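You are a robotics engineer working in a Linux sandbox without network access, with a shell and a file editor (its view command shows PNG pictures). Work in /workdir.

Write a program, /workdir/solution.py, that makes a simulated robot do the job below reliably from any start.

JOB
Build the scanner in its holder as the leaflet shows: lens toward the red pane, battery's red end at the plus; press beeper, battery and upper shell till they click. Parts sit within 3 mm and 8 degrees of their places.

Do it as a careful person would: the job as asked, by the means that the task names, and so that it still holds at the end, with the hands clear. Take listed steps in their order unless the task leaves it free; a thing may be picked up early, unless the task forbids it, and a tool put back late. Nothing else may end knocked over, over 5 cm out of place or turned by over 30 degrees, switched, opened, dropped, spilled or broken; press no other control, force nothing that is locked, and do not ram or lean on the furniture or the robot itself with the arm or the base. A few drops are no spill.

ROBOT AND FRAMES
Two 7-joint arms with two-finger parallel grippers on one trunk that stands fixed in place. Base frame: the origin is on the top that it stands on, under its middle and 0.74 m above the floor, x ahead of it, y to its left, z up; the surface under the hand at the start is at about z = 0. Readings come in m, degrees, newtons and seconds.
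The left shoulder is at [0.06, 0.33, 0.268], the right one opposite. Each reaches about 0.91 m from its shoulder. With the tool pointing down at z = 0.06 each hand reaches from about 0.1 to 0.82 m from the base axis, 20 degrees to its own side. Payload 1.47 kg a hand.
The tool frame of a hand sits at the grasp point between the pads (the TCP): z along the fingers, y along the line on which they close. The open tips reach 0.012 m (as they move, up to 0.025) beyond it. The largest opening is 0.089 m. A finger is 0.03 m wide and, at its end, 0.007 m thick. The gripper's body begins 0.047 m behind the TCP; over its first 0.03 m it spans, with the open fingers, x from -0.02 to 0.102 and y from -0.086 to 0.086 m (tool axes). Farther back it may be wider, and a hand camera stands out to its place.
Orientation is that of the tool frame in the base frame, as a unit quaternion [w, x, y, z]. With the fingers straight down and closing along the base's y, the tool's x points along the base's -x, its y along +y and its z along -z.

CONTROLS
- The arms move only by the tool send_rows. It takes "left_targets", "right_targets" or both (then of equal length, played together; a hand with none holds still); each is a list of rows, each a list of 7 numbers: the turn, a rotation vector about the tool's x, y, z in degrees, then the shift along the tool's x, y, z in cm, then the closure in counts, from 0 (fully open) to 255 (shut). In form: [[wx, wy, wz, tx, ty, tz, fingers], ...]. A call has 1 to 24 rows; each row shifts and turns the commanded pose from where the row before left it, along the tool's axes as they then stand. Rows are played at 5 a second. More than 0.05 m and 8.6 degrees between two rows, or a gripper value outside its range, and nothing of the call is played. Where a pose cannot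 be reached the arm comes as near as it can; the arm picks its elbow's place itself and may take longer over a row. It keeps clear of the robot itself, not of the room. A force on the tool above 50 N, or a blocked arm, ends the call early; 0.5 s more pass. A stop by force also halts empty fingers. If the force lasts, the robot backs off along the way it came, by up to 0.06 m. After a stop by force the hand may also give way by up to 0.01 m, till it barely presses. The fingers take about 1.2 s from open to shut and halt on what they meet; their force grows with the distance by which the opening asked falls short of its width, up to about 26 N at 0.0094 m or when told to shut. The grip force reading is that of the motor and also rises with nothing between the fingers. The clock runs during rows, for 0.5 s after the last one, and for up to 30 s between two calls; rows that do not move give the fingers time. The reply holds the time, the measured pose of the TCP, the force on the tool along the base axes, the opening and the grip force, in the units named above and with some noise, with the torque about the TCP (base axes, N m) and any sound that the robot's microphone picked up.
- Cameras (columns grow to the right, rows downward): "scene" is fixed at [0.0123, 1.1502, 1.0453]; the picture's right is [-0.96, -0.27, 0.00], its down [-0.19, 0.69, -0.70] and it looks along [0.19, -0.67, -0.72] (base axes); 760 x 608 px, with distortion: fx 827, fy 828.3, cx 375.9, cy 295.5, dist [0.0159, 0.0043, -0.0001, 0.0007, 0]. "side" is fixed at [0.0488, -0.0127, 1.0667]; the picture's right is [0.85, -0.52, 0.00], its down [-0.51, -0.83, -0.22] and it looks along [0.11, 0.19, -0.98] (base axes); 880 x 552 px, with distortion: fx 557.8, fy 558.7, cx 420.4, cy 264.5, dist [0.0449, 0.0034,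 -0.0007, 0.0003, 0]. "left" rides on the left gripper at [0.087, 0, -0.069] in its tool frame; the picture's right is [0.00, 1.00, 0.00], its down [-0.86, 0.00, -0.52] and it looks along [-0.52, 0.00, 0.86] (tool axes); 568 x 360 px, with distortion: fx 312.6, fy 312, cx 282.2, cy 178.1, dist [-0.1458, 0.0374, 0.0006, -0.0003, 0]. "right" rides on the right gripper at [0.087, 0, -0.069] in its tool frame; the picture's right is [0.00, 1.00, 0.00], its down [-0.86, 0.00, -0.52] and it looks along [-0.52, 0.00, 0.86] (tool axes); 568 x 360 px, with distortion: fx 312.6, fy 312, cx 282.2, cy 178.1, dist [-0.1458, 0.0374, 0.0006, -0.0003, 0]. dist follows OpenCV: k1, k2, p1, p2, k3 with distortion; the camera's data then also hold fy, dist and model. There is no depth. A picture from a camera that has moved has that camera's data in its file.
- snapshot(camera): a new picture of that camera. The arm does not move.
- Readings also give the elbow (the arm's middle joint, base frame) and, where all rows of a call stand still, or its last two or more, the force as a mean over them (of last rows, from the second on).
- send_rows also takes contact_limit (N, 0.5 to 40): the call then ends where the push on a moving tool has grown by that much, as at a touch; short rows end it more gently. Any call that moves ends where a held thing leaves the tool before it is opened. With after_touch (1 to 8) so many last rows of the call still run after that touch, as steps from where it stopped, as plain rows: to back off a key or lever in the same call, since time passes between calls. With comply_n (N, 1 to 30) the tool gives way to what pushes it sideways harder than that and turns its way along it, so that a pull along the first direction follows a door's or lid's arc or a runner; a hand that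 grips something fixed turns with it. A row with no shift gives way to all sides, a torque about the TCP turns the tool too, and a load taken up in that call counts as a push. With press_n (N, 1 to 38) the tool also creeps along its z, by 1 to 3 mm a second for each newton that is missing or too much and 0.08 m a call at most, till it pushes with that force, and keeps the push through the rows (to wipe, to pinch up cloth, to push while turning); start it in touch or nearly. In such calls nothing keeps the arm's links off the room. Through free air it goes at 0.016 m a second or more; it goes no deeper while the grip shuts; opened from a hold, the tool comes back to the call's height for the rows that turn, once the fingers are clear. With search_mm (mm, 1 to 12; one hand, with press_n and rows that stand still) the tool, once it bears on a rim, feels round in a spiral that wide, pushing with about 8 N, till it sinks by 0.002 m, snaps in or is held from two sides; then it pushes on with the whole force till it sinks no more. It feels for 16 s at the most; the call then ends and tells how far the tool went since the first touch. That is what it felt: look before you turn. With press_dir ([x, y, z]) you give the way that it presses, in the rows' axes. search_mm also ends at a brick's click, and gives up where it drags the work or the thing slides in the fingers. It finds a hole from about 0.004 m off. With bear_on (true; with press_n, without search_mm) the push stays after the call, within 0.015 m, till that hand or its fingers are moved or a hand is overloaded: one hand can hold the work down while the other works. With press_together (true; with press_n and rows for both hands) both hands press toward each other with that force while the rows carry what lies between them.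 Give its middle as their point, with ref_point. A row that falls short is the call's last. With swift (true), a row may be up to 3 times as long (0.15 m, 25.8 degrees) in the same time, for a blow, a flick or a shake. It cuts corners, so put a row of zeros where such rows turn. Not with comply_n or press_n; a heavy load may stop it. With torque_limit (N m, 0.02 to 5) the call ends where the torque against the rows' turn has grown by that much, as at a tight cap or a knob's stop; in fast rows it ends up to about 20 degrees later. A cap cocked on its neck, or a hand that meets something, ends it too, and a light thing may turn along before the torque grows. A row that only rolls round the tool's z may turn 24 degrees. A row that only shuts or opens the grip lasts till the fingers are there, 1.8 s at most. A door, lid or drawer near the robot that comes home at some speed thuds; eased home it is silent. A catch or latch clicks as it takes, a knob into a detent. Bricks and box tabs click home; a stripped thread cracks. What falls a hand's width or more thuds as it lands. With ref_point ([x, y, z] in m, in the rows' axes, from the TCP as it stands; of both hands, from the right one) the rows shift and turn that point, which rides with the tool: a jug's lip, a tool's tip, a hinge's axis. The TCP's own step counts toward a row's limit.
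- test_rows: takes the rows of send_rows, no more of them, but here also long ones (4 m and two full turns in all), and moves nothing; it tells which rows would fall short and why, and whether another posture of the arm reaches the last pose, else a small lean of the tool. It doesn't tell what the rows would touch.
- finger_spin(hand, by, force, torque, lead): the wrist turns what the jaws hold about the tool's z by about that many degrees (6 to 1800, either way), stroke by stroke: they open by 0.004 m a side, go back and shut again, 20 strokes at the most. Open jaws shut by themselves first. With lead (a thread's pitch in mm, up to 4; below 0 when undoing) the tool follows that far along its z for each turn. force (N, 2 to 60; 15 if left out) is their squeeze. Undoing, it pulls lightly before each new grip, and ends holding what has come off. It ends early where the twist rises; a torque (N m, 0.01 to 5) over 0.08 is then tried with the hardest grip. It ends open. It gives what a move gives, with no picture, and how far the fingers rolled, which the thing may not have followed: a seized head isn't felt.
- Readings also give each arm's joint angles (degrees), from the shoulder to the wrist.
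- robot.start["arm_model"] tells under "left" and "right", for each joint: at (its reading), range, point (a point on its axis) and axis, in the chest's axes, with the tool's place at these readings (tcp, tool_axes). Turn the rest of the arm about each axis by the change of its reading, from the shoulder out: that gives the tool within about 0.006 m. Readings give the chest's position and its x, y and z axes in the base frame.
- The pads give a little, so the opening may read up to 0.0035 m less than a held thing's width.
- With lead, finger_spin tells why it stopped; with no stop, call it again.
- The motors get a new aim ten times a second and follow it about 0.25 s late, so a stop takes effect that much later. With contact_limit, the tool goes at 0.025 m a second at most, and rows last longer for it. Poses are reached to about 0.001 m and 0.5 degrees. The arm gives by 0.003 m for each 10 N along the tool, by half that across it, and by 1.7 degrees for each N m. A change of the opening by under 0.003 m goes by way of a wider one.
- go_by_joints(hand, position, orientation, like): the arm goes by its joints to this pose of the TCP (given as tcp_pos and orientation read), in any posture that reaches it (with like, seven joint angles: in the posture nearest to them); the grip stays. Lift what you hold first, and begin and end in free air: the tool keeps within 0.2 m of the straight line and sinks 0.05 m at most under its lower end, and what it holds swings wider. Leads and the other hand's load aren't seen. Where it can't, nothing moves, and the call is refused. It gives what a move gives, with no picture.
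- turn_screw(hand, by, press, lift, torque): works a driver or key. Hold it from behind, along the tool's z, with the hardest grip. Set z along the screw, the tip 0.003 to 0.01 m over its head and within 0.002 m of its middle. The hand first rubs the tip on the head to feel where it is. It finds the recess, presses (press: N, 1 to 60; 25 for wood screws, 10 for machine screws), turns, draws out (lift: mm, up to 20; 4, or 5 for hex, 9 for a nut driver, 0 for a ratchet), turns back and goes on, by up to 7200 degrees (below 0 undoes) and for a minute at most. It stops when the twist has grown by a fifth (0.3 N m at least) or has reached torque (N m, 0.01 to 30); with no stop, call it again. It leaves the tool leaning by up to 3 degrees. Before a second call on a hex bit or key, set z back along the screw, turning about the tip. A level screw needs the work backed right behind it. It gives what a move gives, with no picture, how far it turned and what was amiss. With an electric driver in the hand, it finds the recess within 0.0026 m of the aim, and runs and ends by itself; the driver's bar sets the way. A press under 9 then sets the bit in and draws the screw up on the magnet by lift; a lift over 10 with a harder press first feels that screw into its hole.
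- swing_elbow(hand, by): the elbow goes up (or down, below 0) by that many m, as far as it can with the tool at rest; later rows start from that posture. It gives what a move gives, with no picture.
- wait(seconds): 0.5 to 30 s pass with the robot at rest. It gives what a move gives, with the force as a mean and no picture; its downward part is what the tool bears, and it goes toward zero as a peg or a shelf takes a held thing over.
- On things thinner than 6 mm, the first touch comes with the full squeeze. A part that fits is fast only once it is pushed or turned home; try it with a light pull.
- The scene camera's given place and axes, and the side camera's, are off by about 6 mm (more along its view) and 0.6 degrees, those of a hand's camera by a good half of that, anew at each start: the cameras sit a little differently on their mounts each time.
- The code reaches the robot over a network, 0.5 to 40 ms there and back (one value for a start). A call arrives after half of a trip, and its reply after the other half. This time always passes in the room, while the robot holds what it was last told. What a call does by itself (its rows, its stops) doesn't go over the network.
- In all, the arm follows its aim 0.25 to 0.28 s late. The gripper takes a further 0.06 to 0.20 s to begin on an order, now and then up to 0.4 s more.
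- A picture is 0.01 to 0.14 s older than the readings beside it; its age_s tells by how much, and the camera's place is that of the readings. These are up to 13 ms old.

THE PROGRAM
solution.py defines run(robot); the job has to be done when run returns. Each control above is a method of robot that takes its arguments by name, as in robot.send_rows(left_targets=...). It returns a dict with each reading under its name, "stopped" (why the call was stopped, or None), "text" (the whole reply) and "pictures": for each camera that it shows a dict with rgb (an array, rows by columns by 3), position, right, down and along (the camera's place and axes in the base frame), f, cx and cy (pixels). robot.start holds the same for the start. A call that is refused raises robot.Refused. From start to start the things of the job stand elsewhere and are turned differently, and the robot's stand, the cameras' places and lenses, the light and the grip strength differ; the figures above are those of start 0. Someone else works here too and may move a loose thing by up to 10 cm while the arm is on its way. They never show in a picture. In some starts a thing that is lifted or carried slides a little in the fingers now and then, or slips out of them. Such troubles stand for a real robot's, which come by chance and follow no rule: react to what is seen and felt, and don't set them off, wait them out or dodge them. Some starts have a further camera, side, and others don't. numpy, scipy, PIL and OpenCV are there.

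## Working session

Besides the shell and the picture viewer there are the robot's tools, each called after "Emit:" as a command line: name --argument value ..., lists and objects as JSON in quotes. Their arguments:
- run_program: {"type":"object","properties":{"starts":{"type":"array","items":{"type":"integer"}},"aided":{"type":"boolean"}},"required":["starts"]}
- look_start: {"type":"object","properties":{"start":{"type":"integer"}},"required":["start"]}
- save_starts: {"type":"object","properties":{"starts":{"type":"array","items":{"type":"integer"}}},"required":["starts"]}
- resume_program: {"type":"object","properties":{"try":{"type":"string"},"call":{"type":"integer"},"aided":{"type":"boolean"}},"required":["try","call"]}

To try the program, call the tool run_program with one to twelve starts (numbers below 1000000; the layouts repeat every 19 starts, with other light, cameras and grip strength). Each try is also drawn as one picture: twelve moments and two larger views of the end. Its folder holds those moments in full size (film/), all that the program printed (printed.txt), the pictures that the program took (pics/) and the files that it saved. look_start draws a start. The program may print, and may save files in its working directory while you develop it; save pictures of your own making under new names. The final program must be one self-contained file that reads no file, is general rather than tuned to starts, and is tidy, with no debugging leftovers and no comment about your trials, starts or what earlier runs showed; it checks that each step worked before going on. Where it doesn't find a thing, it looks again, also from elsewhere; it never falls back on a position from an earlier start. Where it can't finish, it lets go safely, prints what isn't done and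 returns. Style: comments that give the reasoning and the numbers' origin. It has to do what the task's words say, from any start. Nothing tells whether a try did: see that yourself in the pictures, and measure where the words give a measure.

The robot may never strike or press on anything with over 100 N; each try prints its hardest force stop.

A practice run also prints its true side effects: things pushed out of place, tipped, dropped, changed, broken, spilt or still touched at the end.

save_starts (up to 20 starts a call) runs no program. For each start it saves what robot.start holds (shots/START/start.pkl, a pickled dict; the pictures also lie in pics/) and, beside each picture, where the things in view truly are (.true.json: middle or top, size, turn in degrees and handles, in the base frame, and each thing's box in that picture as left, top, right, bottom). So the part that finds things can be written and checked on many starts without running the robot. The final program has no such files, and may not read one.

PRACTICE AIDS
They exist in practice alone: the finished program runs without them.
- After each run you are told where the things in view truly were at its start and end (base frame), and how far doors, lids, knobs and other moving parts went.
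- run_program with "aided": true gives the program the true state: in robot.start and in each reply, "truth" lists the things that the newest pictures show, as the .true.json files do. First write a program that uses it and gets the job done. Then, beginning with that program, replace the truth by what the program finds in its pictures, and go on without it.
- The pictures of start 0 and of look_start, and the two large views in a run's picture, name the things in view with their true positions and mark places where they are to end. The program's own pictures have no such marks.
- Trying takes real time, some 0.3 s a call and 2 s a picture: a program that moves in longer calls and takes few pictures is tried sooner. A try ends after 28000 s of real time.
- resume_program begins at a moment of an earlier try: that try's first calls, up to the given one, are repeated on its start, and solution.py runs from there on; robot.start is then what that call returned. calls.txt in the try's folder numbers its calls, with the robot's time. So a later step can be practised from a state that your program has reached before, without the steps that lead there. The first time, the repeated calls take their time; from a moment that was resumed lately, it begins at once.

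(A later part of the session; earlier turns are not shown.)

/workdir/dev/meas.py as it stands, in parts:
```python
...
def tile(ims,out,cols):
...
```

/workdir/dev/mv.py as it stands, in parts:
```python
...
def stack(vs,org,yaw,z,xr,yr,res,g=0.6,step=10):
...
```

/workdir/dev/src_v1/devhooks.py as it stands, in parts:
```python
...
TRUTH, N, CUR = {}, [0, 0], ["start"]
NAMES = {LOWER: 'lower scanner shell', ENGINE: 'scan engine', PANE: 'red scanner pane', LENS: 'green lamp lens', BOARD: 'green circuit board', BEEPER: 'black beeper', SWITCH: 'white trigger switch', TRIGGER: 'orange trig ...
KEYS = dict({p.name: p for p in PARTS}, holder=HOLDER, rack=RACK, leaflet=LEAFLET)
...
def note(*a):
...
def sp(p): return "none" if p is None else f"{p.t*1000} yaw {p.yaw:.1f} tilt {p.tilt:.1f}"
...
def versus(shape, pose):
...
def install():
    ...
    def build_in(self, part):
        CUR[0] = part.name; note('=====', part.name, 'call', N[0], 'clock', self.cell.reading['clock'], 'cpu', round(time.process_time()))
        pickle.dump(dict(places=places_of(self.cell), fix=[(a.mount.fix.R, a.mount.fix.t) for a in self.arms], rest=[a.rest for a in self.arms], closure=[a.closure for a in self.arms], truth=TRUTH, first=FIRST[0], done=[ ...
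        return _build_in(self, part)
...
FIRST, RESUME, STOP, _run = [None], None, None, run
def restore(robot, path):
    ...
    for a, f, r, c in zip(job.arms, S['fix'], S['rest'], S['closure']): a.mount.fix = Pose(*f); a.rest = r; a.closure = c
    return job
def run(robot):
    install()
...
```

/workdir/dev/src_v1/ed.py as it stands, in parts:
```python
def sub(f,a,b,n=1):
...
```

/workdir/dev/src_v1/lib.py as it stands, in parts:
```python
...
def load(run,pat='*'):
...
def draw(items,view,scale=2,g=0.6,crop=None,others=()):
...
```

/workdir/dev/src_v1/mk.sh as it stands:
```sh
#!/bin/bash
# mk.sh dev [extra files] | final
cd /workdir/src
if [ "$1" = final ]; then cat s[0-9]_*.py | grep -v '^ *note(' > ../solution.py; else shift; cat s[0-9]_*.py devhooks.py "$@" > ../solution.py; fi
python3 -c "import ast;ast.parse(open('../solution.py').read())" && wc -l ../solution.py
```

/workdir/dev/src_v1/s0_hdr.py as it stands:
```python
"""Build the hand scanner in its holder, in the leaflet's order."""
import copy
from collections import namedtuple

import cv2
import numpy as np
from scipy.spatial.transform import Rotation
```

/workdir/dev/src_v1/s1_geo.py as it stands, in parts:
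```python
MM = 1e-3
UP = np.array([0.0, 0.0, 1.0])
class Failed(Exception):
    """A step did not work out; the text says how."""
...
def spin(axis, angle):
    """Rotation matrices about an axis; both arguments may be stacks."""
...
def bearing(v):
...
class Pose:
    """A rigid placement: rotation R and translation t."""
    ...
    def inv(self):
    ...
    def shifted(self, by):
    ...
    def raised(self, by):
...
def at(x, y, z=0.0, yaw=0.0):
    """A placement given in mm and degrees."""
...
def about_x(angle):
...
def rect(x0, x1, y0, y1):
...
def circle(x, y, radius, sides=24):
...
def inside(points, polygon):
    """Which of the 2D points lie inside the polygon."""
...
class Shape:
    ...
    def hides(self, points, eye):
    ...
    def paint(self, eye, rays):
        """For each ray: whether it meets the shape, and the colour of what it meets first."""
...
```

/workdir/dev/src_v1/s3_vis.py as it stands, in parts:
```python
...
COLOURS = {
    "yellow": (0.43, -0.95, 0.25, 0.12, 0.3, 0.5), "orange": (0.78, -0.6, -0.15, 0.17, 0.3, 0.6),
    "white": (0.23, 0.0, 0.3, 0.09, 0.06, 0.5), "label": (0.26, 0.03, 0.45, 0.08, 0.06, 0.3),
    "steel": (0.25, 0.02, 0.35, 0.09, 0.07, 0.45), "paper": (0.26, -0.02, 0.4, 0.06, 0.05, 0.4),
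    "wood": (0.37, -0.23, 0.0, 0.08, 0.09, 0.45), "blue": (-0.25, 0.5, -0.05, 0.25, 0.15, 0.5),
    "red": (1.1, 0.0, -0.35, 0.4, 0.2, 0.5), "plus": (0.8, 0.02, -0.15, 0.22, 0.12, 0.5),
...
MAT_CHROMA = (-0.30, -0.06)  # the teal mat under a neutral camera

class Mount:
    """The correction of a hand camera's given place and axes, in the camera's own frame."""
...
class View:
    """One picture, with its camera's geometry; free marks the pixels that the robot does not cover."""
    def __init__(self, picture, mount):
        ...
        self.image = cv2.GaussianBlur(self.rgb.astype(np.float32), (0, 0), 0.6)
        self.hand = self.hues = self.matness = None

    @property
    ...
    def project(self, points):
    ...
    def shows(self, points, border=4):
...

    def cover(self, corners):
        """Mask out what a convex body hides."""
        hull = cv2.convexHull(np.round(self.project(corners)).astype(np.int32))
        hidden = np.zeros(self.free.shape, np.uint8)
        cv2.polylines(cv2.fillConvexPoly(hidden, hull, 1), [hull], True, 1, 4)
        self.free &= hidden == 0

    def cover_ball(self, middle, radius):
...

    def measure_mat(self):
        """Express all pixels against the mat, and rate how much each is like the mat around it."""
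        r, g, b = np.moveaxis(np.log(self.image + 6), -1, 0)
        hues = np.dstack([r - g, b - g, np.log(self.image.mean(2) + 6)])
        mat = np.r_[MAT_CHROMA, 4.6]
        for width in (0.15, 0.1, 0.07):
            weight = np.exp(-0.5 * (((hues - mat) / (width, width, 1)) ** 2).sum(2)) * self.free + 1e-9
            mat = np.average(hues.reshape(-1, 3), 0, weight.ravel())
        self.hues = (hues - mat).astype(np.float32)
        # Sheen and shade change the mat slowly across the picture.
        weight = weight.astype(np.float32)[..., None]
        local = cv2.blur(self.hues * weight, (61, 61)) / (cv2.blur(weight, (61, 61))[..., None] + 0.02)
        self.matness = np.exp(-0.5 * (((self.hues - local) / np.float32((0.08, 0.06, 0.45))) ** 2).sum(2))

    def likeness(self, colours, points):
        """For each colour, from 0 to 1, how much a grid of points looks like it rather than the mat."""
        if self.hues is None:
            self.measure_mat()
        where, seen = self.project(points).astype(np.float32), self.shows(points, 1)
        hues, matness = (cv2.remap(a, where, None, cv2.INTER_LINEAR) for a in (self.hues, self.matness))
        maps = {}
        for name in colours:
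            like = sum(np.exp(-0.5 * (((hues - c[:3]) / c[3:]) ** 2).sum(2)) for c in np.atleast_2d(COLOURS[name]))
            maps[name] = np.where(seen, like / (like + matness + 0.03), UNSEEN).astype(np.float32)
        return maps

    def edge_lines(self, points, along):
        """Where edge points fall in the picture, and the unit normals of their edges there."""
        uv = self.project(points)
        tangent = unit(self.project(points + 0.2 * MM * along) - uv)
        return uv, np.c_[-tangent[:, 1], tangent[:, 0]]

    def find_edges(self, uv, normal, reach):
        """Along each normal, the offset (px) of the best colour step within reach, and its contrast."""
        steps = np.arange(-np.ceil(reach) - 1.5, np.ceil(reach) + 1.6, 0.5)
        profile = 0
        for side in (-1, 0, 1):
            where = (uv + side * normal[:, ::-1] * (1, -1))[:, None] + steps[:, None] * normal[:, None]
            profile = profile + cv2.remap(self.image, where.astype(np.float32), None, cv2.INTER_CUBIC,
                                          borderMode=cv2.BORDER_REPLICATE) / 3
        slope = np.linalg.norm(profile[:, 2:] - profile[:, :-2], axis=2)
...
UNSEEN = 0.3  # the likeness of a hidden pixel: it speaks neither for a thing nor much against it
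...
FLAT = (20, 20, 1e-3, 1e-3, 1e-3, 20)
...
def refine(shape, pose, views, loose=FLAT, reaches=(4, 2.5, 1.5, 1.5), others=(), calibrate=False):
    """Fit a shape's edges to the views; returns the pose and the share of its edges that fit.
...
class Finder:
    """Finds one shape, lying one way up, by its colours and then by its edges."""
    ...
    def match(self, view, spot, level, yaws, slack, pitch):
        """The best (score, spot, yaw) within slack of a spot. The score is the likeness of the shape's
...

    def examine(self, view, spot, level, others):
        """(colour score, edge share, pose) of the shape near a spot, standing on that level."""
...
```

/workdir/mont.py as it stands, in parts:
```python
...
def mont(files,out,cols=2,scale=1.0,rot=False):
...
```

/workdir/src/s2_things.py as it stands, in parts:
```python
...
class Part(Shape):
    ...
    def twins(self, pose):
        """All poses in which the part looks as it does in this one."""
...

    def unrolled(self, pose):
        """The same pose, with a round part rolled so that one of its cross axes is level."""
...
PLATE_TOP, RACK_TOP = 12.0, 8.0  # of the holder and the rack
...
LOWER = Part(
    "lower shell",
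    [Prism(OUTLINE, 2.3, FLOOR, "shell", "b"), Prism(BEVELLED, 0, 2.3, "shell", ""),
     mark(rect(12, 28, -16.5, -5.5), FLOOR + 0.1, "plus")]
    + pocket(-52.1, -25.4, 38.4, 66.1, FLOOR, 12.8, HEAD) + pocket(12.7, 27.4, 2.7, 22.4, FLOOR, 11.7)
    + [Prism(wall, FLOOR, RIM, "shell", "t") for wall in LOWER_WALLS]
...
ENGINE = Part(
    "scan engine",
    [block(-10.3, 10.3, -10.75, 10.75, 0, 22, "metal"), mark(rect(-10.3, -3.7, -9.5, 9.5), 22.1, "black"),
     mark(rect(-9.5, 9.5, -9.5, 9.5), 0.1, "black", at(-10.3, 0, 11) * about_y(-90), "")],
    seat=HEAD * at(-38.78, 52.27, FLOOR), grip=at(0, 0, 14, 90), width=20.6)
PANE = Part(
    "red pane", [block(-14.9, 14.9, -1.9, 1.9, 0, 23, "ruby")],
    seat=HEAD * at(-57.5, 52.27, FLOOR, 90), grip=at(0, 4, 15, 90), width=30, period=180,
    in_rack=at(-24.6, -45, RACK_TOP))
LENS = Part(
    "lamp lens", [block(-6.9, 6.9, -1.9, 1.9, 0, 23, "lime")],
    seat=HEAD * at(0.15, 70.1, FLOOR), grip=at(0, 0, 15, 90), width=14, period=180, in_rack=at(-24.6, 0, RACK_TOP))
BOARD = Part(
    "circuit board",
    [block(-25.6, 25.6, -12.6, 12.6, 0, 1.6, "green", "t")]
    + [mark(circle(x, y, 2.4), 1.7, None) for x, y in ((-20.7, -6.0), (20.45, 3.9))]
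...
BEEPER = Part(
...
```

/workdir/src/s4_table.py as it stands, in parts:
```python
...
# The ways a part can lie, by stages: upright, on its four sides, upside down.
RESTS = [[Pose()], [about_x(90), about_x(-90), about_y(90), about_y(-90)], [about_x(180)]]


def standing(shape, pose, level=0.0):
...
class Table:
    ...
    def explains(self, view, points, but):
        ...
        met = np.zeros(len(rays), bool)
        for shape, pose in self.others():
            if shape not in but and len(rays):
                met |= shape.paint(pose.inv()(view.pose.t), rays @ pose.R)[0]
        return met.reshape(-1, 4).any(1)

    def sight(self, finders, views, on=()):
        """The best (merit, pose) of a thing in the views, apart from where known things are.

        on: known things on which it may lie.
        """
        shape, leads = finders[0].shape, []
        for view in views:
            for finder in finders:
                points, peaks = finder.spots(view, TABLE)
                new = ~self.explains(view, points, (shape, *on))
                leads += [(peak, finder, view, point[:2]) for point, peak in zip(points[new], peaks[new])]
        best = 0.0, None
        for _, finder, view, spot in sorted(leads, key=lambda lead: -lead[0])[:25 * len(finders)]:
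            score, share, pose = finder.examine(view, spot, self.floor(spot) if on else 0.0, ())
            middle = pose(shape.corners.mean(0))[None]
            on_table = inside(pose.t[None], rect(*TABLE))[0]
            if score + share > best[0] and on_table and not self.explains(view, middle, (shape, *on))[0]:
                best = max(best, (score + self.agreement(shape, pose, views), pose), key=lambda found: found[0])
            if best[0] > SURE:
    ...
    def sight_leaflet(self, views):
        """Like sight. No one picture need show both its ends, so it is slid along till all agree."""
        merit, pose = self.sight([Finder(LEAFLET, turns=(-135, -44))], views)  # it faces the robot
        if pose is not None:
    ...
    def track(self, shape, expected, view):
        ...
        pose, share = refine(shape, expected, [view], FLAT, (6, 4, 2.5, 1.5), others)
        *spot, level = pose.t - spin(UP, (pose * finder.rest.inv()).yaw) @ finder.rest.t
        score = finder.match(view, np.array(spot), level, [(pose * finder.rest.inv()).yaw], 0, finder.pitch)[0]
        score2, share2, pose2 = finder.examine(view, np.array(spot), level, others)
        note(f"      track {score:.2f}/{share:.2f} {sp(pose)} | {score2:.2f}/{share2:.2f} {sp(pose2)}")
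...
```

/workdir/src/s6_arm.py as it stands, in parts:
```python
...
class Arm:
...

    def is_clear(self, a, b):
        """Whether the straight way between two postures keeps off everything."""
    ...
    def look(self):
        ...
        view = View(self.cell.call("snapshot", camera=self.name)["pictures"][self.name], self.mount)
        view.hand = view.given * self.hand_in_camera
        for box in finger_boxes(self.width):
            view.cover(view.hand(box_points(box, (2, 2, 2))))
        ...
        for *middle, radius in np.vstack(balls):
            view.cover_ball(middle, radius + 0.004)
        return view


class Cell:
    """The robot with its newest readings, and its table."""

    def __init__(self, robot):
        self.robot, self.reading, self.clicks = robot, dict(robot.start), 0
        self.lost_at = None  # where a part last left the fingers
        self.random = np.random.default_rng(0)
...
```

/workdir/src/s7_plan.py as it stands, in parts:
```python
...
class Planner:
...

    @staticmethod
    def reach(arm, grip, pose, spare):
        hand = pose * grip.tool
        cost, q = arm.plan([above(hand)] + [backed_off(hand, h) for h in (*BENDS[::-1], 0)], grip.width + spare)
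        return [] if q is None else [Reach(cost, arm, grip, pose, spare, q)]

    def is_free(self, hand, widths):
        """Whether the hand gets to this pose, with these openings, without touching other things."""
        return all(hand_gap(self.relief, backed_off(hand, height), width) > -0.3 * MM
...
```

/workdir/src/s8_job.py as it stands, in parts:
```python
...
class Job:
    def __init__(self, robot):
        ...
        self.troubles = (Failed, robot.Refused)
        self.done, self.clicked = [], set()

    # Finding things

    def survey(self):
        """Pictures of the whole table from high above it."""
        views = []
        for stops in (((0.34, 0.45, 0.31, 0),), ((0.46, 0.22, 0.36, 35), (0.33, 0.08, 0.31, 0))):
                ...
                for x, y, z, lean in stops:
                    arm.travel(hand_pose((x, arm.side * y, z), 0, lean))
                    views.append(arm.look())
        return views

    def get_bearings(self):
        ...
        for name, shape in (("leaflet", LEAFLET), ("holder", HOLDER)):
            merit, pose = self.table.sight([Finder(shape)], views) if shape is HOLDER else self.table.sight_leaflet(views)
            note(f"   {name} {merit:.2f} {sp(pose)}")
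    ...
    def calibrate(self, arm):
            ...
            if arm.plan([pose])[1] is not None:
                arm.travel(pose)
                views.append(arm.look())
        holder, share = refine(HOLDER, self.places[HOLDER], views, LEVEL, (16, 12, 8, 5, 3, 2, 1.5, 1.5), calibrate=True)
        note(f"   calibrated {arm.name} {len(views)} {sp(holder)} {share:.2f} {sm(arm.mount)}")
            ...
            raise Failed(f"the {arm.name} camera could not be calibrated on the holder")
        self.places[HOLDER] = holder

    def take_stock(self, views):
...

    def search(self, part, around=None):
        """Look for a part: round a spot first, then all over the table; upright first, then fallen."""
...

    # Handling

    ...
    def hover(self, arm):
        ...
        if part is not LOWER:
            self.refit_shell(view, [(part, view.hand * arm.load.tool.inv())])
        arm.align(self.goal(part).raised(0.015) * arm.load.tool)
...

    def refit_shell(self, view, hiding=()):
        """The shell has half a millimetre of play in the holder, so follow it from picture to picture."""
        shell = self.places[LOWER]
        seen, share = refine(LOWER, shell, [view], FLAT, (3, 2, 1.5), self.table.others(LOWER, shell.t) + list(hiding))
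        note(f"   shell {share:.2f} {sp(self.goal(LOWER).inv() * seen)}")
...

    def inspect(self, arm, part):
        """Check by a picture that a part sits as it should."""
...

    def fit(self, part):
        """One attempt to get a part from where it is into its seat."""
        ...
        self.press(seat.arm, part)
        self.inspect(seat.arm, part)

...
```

```bash
cd /workdir/src; cat > e1.py <<'E'
from ed import sub
sub('s3_vis.py','''        self.hand = self.hues = self.matness = None
''','''        self.hand = self.posture = self.hues = self.plain = None
        self.maps = {}
''')
s=open('s3_vis.py').read()
a=s.index('    def measure_mat(self):');b=s.index('    def edge_lines(')
s=s[:a]+'''    def measure_mat(self):
        """Express all pixels against the mat. plain rates how much each is like the mat around it."""
        if self.hues is not None:
            return
        r, g, b = np.moveaxis(np.log(self.image + 6), -1, 0)
        hues = np.dstack([r - g, b - g, np.log(self.image.mean(2) + 6)])
        mat = np.r_[MAT_CHROMA, 4.6]
        for width in (0.15, 0.1, 0.07):
            weight = bell(hues - mat, (width, width, 1)) * self.free + 1e-9
            mat = np.average(hues.reshape(-1, 3), 0, weight.ravel())
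        self.hues = (hues - mat).astype(np.float32)
        # Sheen and shade change the mat slowly across the picture.
        weight = weight.astype(np.float32)[..., None]
        local = cv2.blur(self.hues * weight, (61, 61)) / (cv2.blur(weight, (61, 61))[..., None] + 0.02)
        self.plain = bell(self.hues - local, (0.08, 0.06, 0.45))

    def resemblance(self, colour):
        self.measure_mat()
        return sum(bell(self.hues - c[:3], c[3:]) for c in np.atleast_2d(np.float32(COLOURS[colour])))

    def expect(self, things):
        """Count the known things as plain too, fully so where the picture has their colour."""
        masks = {}
        for shape, pose in things:
            for prism in shape.prisms:
                if (self.pose.inv()(pose(prism.corners))[:, 2] > 0).any():
                    masks[prism.colour] = masks.get(prism.colour, False) | self.outline(pose(prism.corners))
        self.measure_mat()
        for colour, mask in masks.items():
            self.plain = np.maximum(self.plain, mask * (np.maximum(self.resemblance(colour), 0.3) if colour else 1))

    def compare(self, before, spot):
        """Count as plain what looks as it did, give or take a pixel, in an earlier picture from here."""
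        points = spot + np.c_[circle(0, 0, 0.06, 8), np.zeros(8)]
        shift = cv2.findHomography(before.project(points), self.project(points))[0]
        self.measure_mat()
        before.measure_mat()
        old = cv2.warpPerspective(before.hues, shift, self.free.shape[::-1], borderMode=cv2.BORDER_REPLICATE)
        self.plain = np.max([bell(self.hues - np.roll(old, (du, dv), (0, 1)), (0.07, 0.07, 0.12))
                             for du in (-1, 0, 1) for dv in (-1, 0, 1)], 0)

    def likeness(self, colours, points):
        """For each colour, from 0 to 1, how much a grid of points looks like it rather than plain."""
        where, seen = self.project(points).astype(np.float32), self.shows(points, 1)
        for name in set(colours) - set(self.maps):
            like = self.resemblance(name)
            self.maps[name] = np.float32(like / (like + self.plain + 0.03))
        return {name: np.where(seen, cv2.remap(self.maps[name], where, None, cv2.INTER_LINEAR), np.float32(UNSEEN))
                for name in colours}

'''+s[b:]
open('s3_vis.py','w').write(s)
sub('s3_vis.py','''    def cover(self, corners):
        """Mask out what a convex body hides."""
        hull = cv2.convexHull(np.round(self.project(corners)).astype(np.int32))
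        hidden = np.zeros(self.free.shape, np.uint8)
        cv2.polylines(cv2.fillConvexPoly(hidden, hull, 1), [hull], True, 1, 4)
        self.free &= hidden == 0
''','''    def outline(self, corners):
        """The pixels of a convex body, and two more all round."""
        hull = cv2.convexHull(np.round(self.project(corners)).astype(np.int32))
        mask = cv2.fillConvexPoly(np.zeros(self.free.shape, np.uint8), hull, 1)
        return cv2.polylines(mask, [hull], True, 1, 4) > 0

    def cover(self, corners):
        self.free &= ~self.outline(corners)
''')
sub('s3_vis.py','''class Mount:''','''def bell(differences, spreads):
    return np.exp(-0.5 * ((differences / np.float32(spreads)) ** 2).sum(-1))


class Mount:''')
sub('s0_hdr.py','from scipy.spatial','from scipy import ndimage\nfrom scipy.spatial')
sub('s6_arm.py','        view.hand = view.given * self.hand_in_camera\n','        view.hand, view.posture = view.given * self.hand_in_camera, self.q\n')
E
python3 e1.py
cat > s4b_fallen.py <<'E'


class Volume:
    """How much some views say, for each cell of a box of space, that a lost part is there (0 to 1).

    The views must know what is plain in them. Only a spot that has the part's colours in all views
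    that show it gets near 1; the inside of the table and of known things gets 0.
    """

    def __init__(self, table, part, views, low, high, pitch):
        self.low, self.pitch = np.array(low), pitch
        points = np.stack(np.meshgrid(*map(np.arange, low, high, [pitch] * 3), indexing="ij"), -1)
        cells, points = points.shape[:3], np.float32(points).reshape(len(points), -1, 3)
        relief = Relief(table.others(part), margin=0)
        total, count = np.log(UNSEEN), 1
        for view in views:
            seen = view.shows(points)
            ray = (view.pose.t - points) / (view.pose.t - points)[..., 2:]
            for rise in (4, 8, 12, 17, 23):
                seen &= relief.gap(points + ray * rise * MM) > 0
            like = np.max(list(view.likeness(part.colours, points).values()), 0)
            total, count = total + seen * np.log(like + 0.05), count + seen
        self.values = np.float32(np.exp(total / count) * (relief.gap(points) > -1.5 * MM)).reshape(cells)

    def blurred(self, by):
        return ndimage.gaussian_filter(self.values, by / self.pitch, mode="constant")

    def peaks(self, breadth):
        """The spots, clearest first, at which a thing so broad stands out."""
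        peak = self.blurred(0.25 * breadth) - self.blurred(0.7 * breadth)
        found = (peak >= ndimage.maximum_filter(peak, int(2 * breadth / self.pitch))) & (peak > 0.03)
        note("      peaks", np.sort(peak[found])[::-1][:6])
        return self.low + self.pitch * np.argwhere(found)[np.argsort(-peak[found])]

    def climb(self, part, R, t, random):
        """Jiggle many poses (R, middle t) of the part, keeping each change that brings more of its
        edges into the filled cells. Returns them with their scores."""
        size = np.linalg.norm(part.size)
        chosen = random.permutation(len(part.points))[:120]
        edges = (part.points - 0.6 * self.pitch * (part.n1 + part.n2) - part.middle)[chosen]
        for blur, turn, shift in ((0.06, 14, 0.08), (0.03, 6, 0.04), (0.015, 3, 0.015)):
            values, score = self.blurred(blur * size), np.zeros(len(R))
            for step in range(50):
                reach = random.random((2, len(R), 1)) * (step > 0)
                R2 = Rotation.from_rotvec(random.normal(size=t.shape) * turn * reach[0], degrees=True).as_matrix() @ R
                t2 = t + random.normal(size=t.shape) * shift * size * reach[1]
                cells = np.round((R2 @ edges.T + (t2 - self.low)[..., None]) / self.pitch).astype(int)
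                new = values.take(np.ravel_multi_index(cells.swapaxes(0, 1), values.shape, "clip")).mean(1)
                better = new > score
                R[better], t[better], score[better] = R2[better], t2[better], new[better]
        return R, t, score


def leads(table, part, views):
    """Spots anywhere on the table at which a lost part may lie."""
    breadth = np.sqrt(np.sort(part.size)[:2].prod())
    pitch = max(3.5 * MM, breadth / 6)
    return Volume(table, part, views, (*TABLE[::2], -pitch), (*TABLE[1::2], 0.065), pitch).peaks(max(breadth, 0.012))


def locate(table, part, views, spot, random):
    """(merit, pose) of a part that lies anyhow near a spot, from views of several sides."""
    size, others = np.linalg.norm(part.size), table.others(part, spot)
    reach = 0.7 * size + 0.01
    volume = Volume(table, part, views, np.maximum(spot - reach, (-1, -1, -0.006)),
                    np.minimum(spot + reach, (1, 1, 0.085)), max(size / 45, 0.8 * MM))
    R = np.array([spin(UP, yaw) @ rest.R for stage in RESTS for rest in stage for yaw in range(0, 360, 15)])
    R = np.vstack([R, Rotation.random(150, random).as_matrix()])
    R, t, score = volume.climb(part, R, np.tile(spot, (len(R), 1)), random)
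    # Outlines do not tell a boxy part's faces apart, so the best few are tried with all faces swapped.
    best = np.argsort(-score)[:12:4]
    more = (R[best, None] @ QUARTER_TURNS).reshape(-1, 3, 3), t[best].repeat(len(QUARTER_TURNS), 0)
    R, t, score = map(np.concatenate, zip((R, t, score), volume.climb(part, *more, random)))
    guesses = []
    for i in np.argsort(-score)[:np.sum(score > 0.85 * score.max())]:
        pose = part.unrolled(Pose(R[i], t[i] - R[i] @ part.middle))
        if len(guesses) < 36 and not any(part.is_near(pose, guess, 0.15 * size, 20) for guess in guesses):
            guesses.append(pose)

    def rate(pose, loose):
        pose, share = refine(part, pose, views, loose, (5, 3, 2, 1.5), others)
        return share + np.mean([Finder.rate(part, pose, view) for view in views]), pose

    fits = sorted((rate(pose, (3, 3, 3, 8, 8, 8)) for pose in guesses), key=lambda fit: -fit[0])
    for fit in fits[:4]:
        note(f"      fit {len(guesses)} {score.max():.2f} {fit[0]:.2f} {sp(fit[1])}")
    merit, pose = fits[0][0], part.unrolled(fits[0][1])
    # What lies flat on something flat is known more exactly from that than from the pictures.
    middle = pose(part.middle)
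    rest = max((rest for stage in RESTS for rest in stage), key=lambda rest: rest.R[2] @ pose.R[2])
    flat = Pose.flat(0, 0, 0, (pose * rest.inv()).yaw) * rest
    flat = standing(part, flat.shifted(middle - flat(part.middle)), table.floor(middle))
    if part.is_near(pose, flat, 3 * MM, 10):
        flat = rate(flat, FLAT)
        note(f"      flat {flat[0]:.2f} {sp(flat[1])}")
        if flat[0] > merit - 0.08:
            return flat
    return merit, pose
E
cat > e1.py <<'E'
from ed import sub
sub('s2_things.py','''    def unrolled(''','''    def is_near(self, pose, other, distance, angle):
        """Whether two poses differ by less than that, as far as one could tell."""
        if self.axis is None:
            turn = min(twin.gap(other)[1] for twin in self.twins(pose))
        else:
            turn = np.degrees(np.arccos(min(pose.R[:, self.axis] @ other.R[:, self.axis], 1)))
        return turn < angle and np.linalg.norm(pose(self.middle) - other(self.middle)) < distance

    def unrolled(''')
sub('s4_table.py','''[about_x(180)]]
''','''[about_x(180)]]
QUARTER_TURNS = Rotation.create_group("O").as_matrix()  # the 24 turns of a cube
''')
sub('s3_vis.py','''    def examine(self''','''    @staticmethod
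    def rate(shape, pose, view):
        """The colour score of a shape in just this pose."""
        finder = Finder(shape, Pose(pose.R))
        *spot, level = pose.t - finder.rest.t
        return finder.match(view, np.array(spot), level, [0.0], 0, finder.pitch)[0]

    def examine(self''')
sub('s4_table.py','''        *spot, level = pose.t - spin(UP, (pose * finder.rest.inv()).yaw) @ finder.rest.t
        score = finder.match(view, np.array(spot), level, [(pose * finder.rest.inv()).yaw], 0, finder.pitch)[0]
''','''        *spot, level = pose.t - spin(UP, (pose * finder.rest.inv()).yaw) @ finder.rest.t
        score = Finder.rate(shape, pose, view)
''')
E
python3 e1.py; sed -i 's/s\[0-9\]_\*\.py/s[0-9]*_*.py/g' mk.sh lib.py; ls s[0-9]*_*.py
cat > t14.py <<'E'
exec(open('lib.py').read())
# t14.py run part pics... : leads and locate on saved pictures
run,name=sys.argv[1:3];part=KEYS[name];nums=[int(a) for a in sys.argv[3:]]
views=[v for v in load(run) if int(v.name[-3:]) in nums];d=views[-1].d;TRUTH.update(d['truth'])
T=Table();T.places.update({KEYS[n]:Pose(*p) for n,p in d['places'].items() if KEYS[n] is not part})
for v in views: v.expect(T.others())
t0=time.time();L=leads(T,part,views);print('leads',L[:4]*1000,time.time()-t0,TRUTH.get(NAMES[part]))
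t0=time.time();m,pose=locate(T,part,views,L[0],np.random.default_rng(0));print(m,sp(pose),versus(part,pose),time.time()-t0)
mont([draw([(part,pose)],v,4,crop=(90,90)) for v in views],'/tmp/a.png',4)
E
python3 t14.py 025_start31 'trigger switch' 58 59 60 61; cp /tmp/a.png /tmp/b1.png; python3 t14.py 025_start34 beeper 62 68 69;  cp /tmp/a.png /tmp/b2.png; python3 t14.py 025_start32 'scan engine' 25 26 31
```

```text
s0_hdr.py
s1_geo.py
s2_things.py
s3_vis.py
s4_table.py
s4b_fallen.py
s5_kin.py
s6_arm.py
s7_plan.py
s8_job.py
      peaks [0.42 0.29 0.29 0.28 0.24 0.24]
leads [[ 240.5  -59.5    3.5]
 [  48.  -273.     3.5]
 [ 114.5 -308.     3.5]
 [ 107.5 -227.5   59.5]] 4.07899022102356 {'name': 'white trigger switch', 'centre': [0.237, -0.064, 0.005], 'size': [0.009, 0.014, 0.021], 'yaw': -14.0, 'tilt': 90, 'foot_top_z': [0.0, 0.009]}
      fit 36 0.73 1.44 [233.64 -72.74   5.2 ] yaw 68.0 tilt 92.0
      fit 36 0.73 1.44 [233.67 -72.73   5.1 ] yaw 67.5 tilt 91.7
      fit 36 0.73 1.43 [241.31 -53.19   4.47] yaw 69.8 tilt 88.1
      fit 36 0.73 1.43 [241.36 -53.21   4.49] yaw 70.7 tilt 88.2
      flat 1.44 [233.61 -72.66   4.5 ] yaw 68.8 tilt 90.0
1.4409616494445188 [233.61 -72.66   4.5 ] yaw 68.8 tilt 90.0 <err [ 0.4   1.13 -0.5 ] yaw 82.8 tilt 90> 7.341033935546875
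      peaks [0.38 0.26 0.24 0.17 0.17 0.17]
leads [[ 415.5 -140.     3.5]
 [ 636.  -297.5    3.5]
 [ 608.  -259.    59.5]
 [ 569.5 -245.    59.5]] 3.3872807025909424 {'name': 'black beeper', 'centre': [0.413, -0.138, 0.005], 'size': [0.011, 0.011, 0.016], 'yaw': -160.0, 'tilt': 90, 'foot_top_z': [-0.001, 0.012]}
      fit 23 0.61 1.25 [ 416.44 -146.12    5.25] yaw -65.6 tilt 91.7
      fit 23 0.61 1.21 [ 410.75 -130.97    5.38] yaw 110.1 tilt 85.3
      fit 23 0.61 1.21 [ 417.01 -145.59    8.21] yaw -68.5 tilt 95.6
      fit 23 0.61 1.20 [ 410.64 -131.19    5.03] yaw 107.5 tilt 90.4
      flat 1.22 [ 416.39 -145.99    5.45] yaw -69.2 tilt 90.0
1.2178289014567207 [ 416.39 -145.99    5.45] yaw -69.2 tilt 90.0 <err [ 0.53 -0.47  0.45] yaw 0.8 tilt 90> 3.313621997833252
      peaks [0.22 0.22 0.2  0.2  0.15 0.15]
leads [[-42.97  90.47  52.74]
 [-42.97 122.11  38.68]
 [-11.32 122.11  56.26]
 [-11.32  93.98  56.26]] 3.2085702419281006 {'name': 'scan engine', 'centre': [0.319, 0.028, 0.036], 'size': [0.021, 0.022, 0.022], 'yaw': -120.0, 'tilt': 116, 'foot_top_z': [0.019, 0.053]}
      fit 36 0.53 0.54 [-63.34 107.12  40.15] yaw 0.9 tilt 149.2
      fit 36 0.53 0.54 [-23.44  96.89  50.18] yaw -79.2 tilt 109.0
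      fit 36 0.53 0.54 [-30.73 112.25  45.86] yaw 72.9 tilt 111.0
      fit 36 0.53 0.54 [-43.58  90.9   38.25] yaw -93.5 tilt 103.8
0.5449302608083415 [-63.34 107.12  40.15] yaw 0.9 tilt 149.2 <err [-376.64   79.18   -5.32] yaw 120.9 tilt 116> 3.061444044113159
```

```bash
cd /workdir/src; cat > e1.py <<'E'
from ed import sub
s=open('s8_job.py').read()
a=s.index('    def search(self');b=s.index('    # Handling')
s=s[:a]+'''    def look_round(self, spot, count, height=TRAVEL_HEIGHT, lean=0):
        """(arm, pictures) of a spot from so many sides, as far as an arm gets there."""
        arm, poses = max(((arm, arm.viewpoints(spot, count, height, lean)) for arm in self.arms),
                         key=lambda way: (len(way[1]), not way[0].is_parked(), way[0].side * spot[1]))
        return arm, [arm.look_from(pose) for pose in poses]

    def look_for_news(self, spot, count, height, lean):
        return self.knowing(self.look_round(spot, count, height, lean)[1])

    def knowing(self, views):
        for view in views:
            view.expect(self.table.others())
        return views

    def holder_again(self):
        """The last pictures of the holder, taken anew: a part that has fallen there may have the very
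        colours of what it lies on, and then shows only as a change."""
        arm, before = self.holder_views
        views = [arm.look_from(view.hand, view.posture) for view in before]
        for view, old in zip(views, before):
            view.compare(old, self.holder_middle)
        return views

    def search(self, part, around):
        """Find a part that may lie anyhow: first round a spot, then all over the table."""
        self.places.pop(part, None)
        holder, tried, best = [], [], (LIKELY, None)
        for wide in (False, True)[around is None:]:
            if not holder and (wide or np.linalg.norm(around[:2] - self.holder_middle[:2]) < 0.22):
                holder = self.holder_again()
            # From 0.22 m a picture shows 15 cm and more round the spot.
            views = self.knowing(self.survey()) if wide else self.look_for_news(around * (1, 1, 0), 3, 0.22, 10)
            spots = [spot for spot in leads(self.table, part, views + holder)
                     if all(np.linalg.norm(spot - other) > 0.02 for other in tried)]
            for spot in spots[:3]:
                tried.append(spot)
                # Slanting views also show the marks on the part's sides.
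                views = self.look_for_news(spot, 4, TRAVEL_HEIGHT, -12)
                if len(views) > 1:
                    near = self.table.floor(spot) == PLATE_TOP * MM
                    merit, pose = locate(self.table, part, views + holder * near, spot, self.cell.random)
                    note(f"   search {part.name} at {spot * 1000} views {len(views)} {merit:.2f} {sp(pose)} {versus(part, pose)}")
                    best = max(best, (merit, pose), key=lambda found: found[0])
                if best[0] > 1.15:
                    break
            if best[0] > 1.15:
                break
        if best[1] is None:
            raise Failed(f"the {part.name} was not found")
        self.places[part] = best[1]

'''+s[b:]
a=s.index('    def inspect(');b=s.index('    def fit(')
s=s[:a]+'''    def inspect(self, part):
        """Check from three sides that a part sits as it should."""
        arm, views = self.look_round(self.holder_middle, 3)
        goal = self.goal(part)
        note(f"   inspect {[(round(s, 2), sp(goal.inv() * p)) for p, s in (refine(part, goal.raised(dz * MM), views, (1, 1, 2, 3, 3, 3), (3, 2, 1.5), self.table.others(part, goal.t)) for dz in (0, 4))]} true {versus(part, goal)}")
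        if part is LOWER:
            self.refit_shell(views)
        self.holder_views = arm, views

'''+s[b:]
open('s8_job.py','w').write(s)
sub('s8_job.py','self.inspect(seat.arm, part)','self.inspect(part)')
sub('s8_job.py','def refit_shell(self, view, hiding=()):','def refit_shell(self, views, hiding=()):')
sub('s8_job.py','refine(LOWER, shell, [view], FLAT','refine(LOWER, shell, views, FLAT')
sub('s8_job.py','self.refit_shell(view, [(part','self.refit_shell([view], [(part')
sub('s8_job.py','''        self.done, self.clicked = [], set()
''','''        self.done, self.clicked = [], set()
        self.holder_views = None  # (arm, pictures) of the holder when all was last well there

    @property
    def holder_middle(self):
        return self.places[HOLDER]((0.004, 0.003, 0.025))
''')
sub('s8_job.py','''        self.places[HOLDER] = holder
''','''        self.places[HOLDER], self.holder_views = holder, (arm, views[::2])
''')
sub('s8_job.py','''                arm.travel(pose)
                views.append(arm.look())
        holder, share''','''                views.append(arm.look_from(pose))
        holder, share''')
sub('s8_job.py','''                    arm.travel(hand_pose((x, arm.side * y, z), 0, lean))
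                    views.append(arm.look())
''','''                    views.append(arm.look_from(hand_pose((x, arm.side * y, z), 0, lean)))
''')
sub('s6_arm.py','''    def is_clear(self''','''    def viewpoints(self, spot, count, height, lean):
        """Poses at that height from which the camera looks at a spot, from up to so many sides."""
        camera, found = self.hand_in_camera.inv(), []
        for side in bearing(spot - self.kin.shoulder) + (np.arange(count) - (count - 1) / 2) * 360 / count:
            for more, turn in itertools.product((0, 15, 30), (0, 15, -15, 30, -30)):
                hand = hand_pose((0, 0, height), side + turn, lean + more)
                eye, axis = hand(camera.t), hand.R @ camera.R[:, 2]
                hand = hand.shifted(spot - eye - axis * (spot[2] - eye[2]) / axis[2])
                if self.plan([hand])[0] < 5:
                    found.append(hand)
                    break
        # Going round from the nearer end saves the wrist a whole turn.
        return min(found, found[::-1], key=lambda poses: len(poses) and poses[0].gap(self.pose)[1])

    def is_clear(self''')
sub('s0_hdr.py','import copy\n','import copy\nimport itertools\n')
sub('s6_arm.py','''            view.cover_ball(middle, radius + 0.004)
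        return view
''','''            view.cover_ball(middle, radius + 0.004)
        return view

    def look_from(self, pose, q=None):
        """Go there and take a picture, with the empty fingers wide open and so out of the way."""
        self.travel(pose, q)
        if self.closure:
            self.set_fingers(0)
        return self.look()
''')
sub('s4_table.py','''    def sight(self, finders, views, on=()):
        """The best (merit, pose) of a thing in the views, apart from where known things are.

        on: known things on which it may lie.
        """
        shape, leads = finders[0].shape, []
        for view in views:
            for finder in finders:
                points, peaks = finder.spots(view, TABLE)
                new = ~self.explains(view, points, (shape, *on))
                leads += [(peak, finder, view, point[:2]) for point, peak in zip(points[new], peaks[new])]
        best = 0.0, None
        for _, finder, view, spot in sorted(leads, key=lambda lead: -lead[0])[:25 * len(finders)]:
            score, share, pose = finder.examine(view, spot, self.floor(spot) if on else 0.0, ())
            middle = pose(shape.corners.mean(0))[None]
            on_table = inside(pose.t[None], rect(*TABLE))[0]
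            if score + share > best[0] and on_table and not self.explains(view, middle, (shape, *on))[0]:
''','''    def sight(self, finder, views):
        """The best (merit, pose) of a thing that stands on the mat, apart from where known things are."""
        shape, spots = finder.shape, []
        for view in views:
            points, peaks = finder.spots(view, TABLE)
            new = ~self.explains(view, points, shape)
            spots += [(peak, view, point[:2]) for point, peak in zip(points[new], peaks[new])]
        best = 0.0, None
        for _, view, spot in sorted(spots, key=lambda found: -found[0])[:25]:
            score, share, pose = finder.examine(view, spot, 0.0, ())
            middle = pose(shape.corners.mean(0))[None]
            on_table = inside(pose.t[None], rect(*TABLE))[0]
            if score + share > best[0] and on_table and not self.explains(view, middle, shape)[0]:
''')
sub('s4_table.py','''        for shape, pose in self.others():
            if shape not in but and len(rays):
                met |= shape.paint(pose.inv()(view.pose.t), rays @ pose.R)[0]
''','''        for shape, pose in self.others(but) if len(rays) else ():
            met |= shape.paint(pose.inv()(view.pose.t), rays @ pose.R)[0]
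''')
sub('s4_table.py','self.sight([Finder(LEAFLET, turns=(-135, -44))], views)','self.sight(Finder(LEAFLET, turns=(-135, -44)), views)')
s=open('s8_job.py').read();s=s.replace('sight([Finder(shape)], views)','sight(Finder(shape), views)');open('s8_job.py','w').write(s)
sub('devhooks.py',"first=FIRST[0], done","first=FIRST[0], hv=(self.holder_views[0].name, [{k: x for k, x in v.__dict__.items() if k in ('rgb', 'focal', 'centre', 'dist', 'free', 'posture')} | dict(given=(v.given.R, v.given.t), hand=(v.hand.R, v.hand.t)) for v in self.holder_views[1]]), done")
sub('devhooks.py',"    return job\n","""    if 'hv' in S:
        arm = next(a for a in job.arms if a.name == S['hv'][0]); views = []
        for d in S['hv'][1]:
            v = View(job.cell.reading['pictures'][arm.name] if arm.name in job.cell.reading['pictures'] else S['first']['pictures'][arm.name], arm.mount); v.__dict__.update(d); v.given, v.hand = Pose(*d['given']), Pose(*d['hand']); v.image = cv2.GaussianBlur(v.rgb.astype(np.float32), (0, 0), 0.6); views.append(v)
        job.holder_views = arm, views
    return job
""")
E
python3 e1.py
cat > x1.py <<'E'

# experiment: lay parts on their sides, look at them, stand them up again
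def run(robot):
    install(); FIRST[0] = {k: v for k, v in robot.start.items() if k != 'pictures'}; FIRST[0]['pictures'] = {k: robot.start['pictures'][k] for k in ('left', 'right')}
    for t in robot.start.get('truth', []): TRUTH[t['name']] = t
    job = Job(robot); job.persist(job.get_bearings)
    for part in [BEEPER, ENGINE, PANE, CONTACT, LENS, SWITCH, TRIGGER, BOARD]:
        CUR[0] = part.name; note('=====', part.name, 'call', N[0])
        try:
            for stage in (1, 0):
                job.free_hands()
                pl = Planner(job.cell, part, job.places[HOLDER] * at(0, 0, PLATE_TOP) * part.seat); t0 = time.time(); pose = job.places[part]
                if stage:
                    hs = pl.handles(pose, 1); hs = [h for h in hs if part not in (PANE, LENS, CONTACT) or abs(h.grip.rest.R[2, 1]) > .9]
                    pick, put = next((h, p) for h in hs for p in pl.puts(h.arm, h.grip, np.array([.3, .2, 0])) if p.cost < 3 and pl.is_handy(p.pose, 1))
                else: pick, put = pl.relay(pose)
                note(f"   relay {time.time() - t0:.0f}s {pick.arm.name} {pick.cost:.1f} w {pick.grip.width * 1000:.1f} {sp(pick.pose * pick.grip.tool)} -> {put.cost:.1f} {sp(put.pose * put.grip.tool)} {sp(put.pose)}")
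                job.pick(pick); job.put_down(put); note('   put', sp(job.places[part]), (put.arm.pose.t - (put.pose * put.grip.tool).t) * 1000)
                spot = job.places.pop(part)(part.middle)
                views = job.look_for_news(spot, 4, 0.085, -12)
                merit, pose = locate(job.table, part, views, spot, job.cell.random); job.places[part] = pose
                note(f"   search {merit:.2f} {sp(pose)} {versus(part, pose)}")
        except (Failed, StopIteration, TypeError, robot.Refused) as e: print('FAIL', part.name, repr(e))
    job.withdraw()
E
./mk.sh dev x1.py; (cd /workdir/src; PYTHONPATH=/workdir python3 t7.py 0 10 12)
```

```text
2021 ../solution.pyTraceback (most recent call last):
  File "/workdir/src/t7.py", line 1, in <module>
    from lib import *
  File "/workdir/src/lib.py", line 2, in <module>
    for f in sorted(glob.glob('/workdir/src/s[0-9]*_*.py')): exec(compile(open(f).read(),f,'exec'))
                                                             ~~~~^^^^^^^^^^^^^^^^^^^^^^^^^^^^^^^^^^
  File "/workdir/src/s0_hdr.py", line 6, in <module>
    import cv2
ModuleNotFoundError: No module named 'cv2'
```

```bash
cd /workdir/src; echo $PYTHONPATH; python3 t7.py 0 10 12
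```

```text
0 8s low l2.1/1.5*
10 15s low r0.1/1.6* | cir RELAY[12] r1.7 lean 35 w14 to 0.17,-0.09
12 14s cir r1.4/0.0 | bee l0.1/1.6* | tri RELAY[12] r0.4 lean 35 w17 to 0.17,-0.09
```

Emit:
run_program --starts '[19]' --aided true

```text
start 19: the program crashed; ended at 418 s after 274 calls; force stops 0; side effects: none; picture: runs/026_start19/film.png
truly, at the start (base frame, m): lower scanner shell middle [0.179, 0.474, 0.011], turned -6.0 degrees; red scanner pane middle [0.254, 0.106, 0.02], turned -85.0 degrees; green lamp lens middle [0.299, 0.11, 0.02], turned -85.0 degrees; charging contact plate middle [0.344, 0.114, 0.02], turned -85.0 degrees; scan engine middle [0.403, -0.186, 0.011], turned -64.0 degrees; green circuit board middle [0.33, -0.046, 0.009], turned 67.0 degrees; white trigger switch middle [0.188, -0.071, 0.011], turned -83.0 degrees; orange trigger middle [0.409, -0.081, 0.011], turned 68.0 degrees; black beeper middle [0.513, -0.032, 0.008], turned -32.0 degrees; blue battery middle [0.304, 0.057, 0.017], turned -85.0 degrees; upper scanner shell middle [0.437, 0.561, 0.009], turned -122.0 degrees; leaflet middle [0.559, 0.218, 0.133], turned -85.0 degrees; small parts rack middle [0.301, 0.085, 0.008], turned -85.0 degrees
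truly, at the end (base frame, m): lower scanner shell middle [0.179, 0.474, 0.011], turned -6.0 degrees; red scanner pane middle [0.3, 0.382, 0.002], turned 32.0 degrees; green lamp lens middle [0.17, 0.204, 0.002], turned 0.0 degrees; charging contact plate middle [0.173, 0.037, 0.002], turned 126.0 degrees; scan engine middle [0.174, 0.118, 0.011], turned 60.0 degrees; green circuit board middle [0.33, -0.046, 0.009], turned 67.0 degrees; white trigger switch middle [0.188, -0.071, 0.011], turned -83.0 degrees; orange trigger middle [0.409, -0.081, 0.011], turned 68.0 degrees; black beeper middle [0.424, -0.028, 0.008], turned -26.0 degrees; blue battery middle [0.304, 0.056, 0.017], turned -85.0 degrees; upper scanner shell middle [0.437, 0.561, 0.009], turned -122.0 degrees; small parts rack middle [0.301, 0.085, 0.008], turned -85.0 degrees; leaflet middle [0.559, 0.218, 0.133], turned -85.0 degrees
FAIL beeper Moved()
FAIL red pane Failed('the fingers did not get a proper hold of the red pane')
FAIL contact plate Failed('the fingers did not get a proper hold of the contact plate')
FAIL lamp lens Failed('the right arm was stopped on its way')
FAIL trigger switch Failed('the right arm was stopped on its way')
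FAIL trigger Failed('the right arm was stopped on its way')
FAIL circuit board Failed('the right arm was stopped on its way')
Traceback (most recent call last):
  File "solution.py", line 2021, in run
    job.withdraw()
    ~~~~~~~~~~~~^^
  File "solution.py", line 1915, in withdraw
    self.free_hands()
    ~~~~~~~~~~~~~~~^^
  File "solution.py", line 1885, in free_hands
    arm.rise()
    ~~~~~~~~^^
  File "solution.py", line 1269, in rise
    self.move(backed_off(self.pose, climb), by=bends, settle=0)
    ~~~~~~~~~^^^^^^^^^^^^^^^^^^^^^^^^^^^^^^^^^^^^^^^^^^^^^^^^^^
  File "solution.py", line 1307, in move
    raise Failed(f"the {self.name} arm was stopped on its way")
<run_path>.Failed: the right arm was stopped on its way
```

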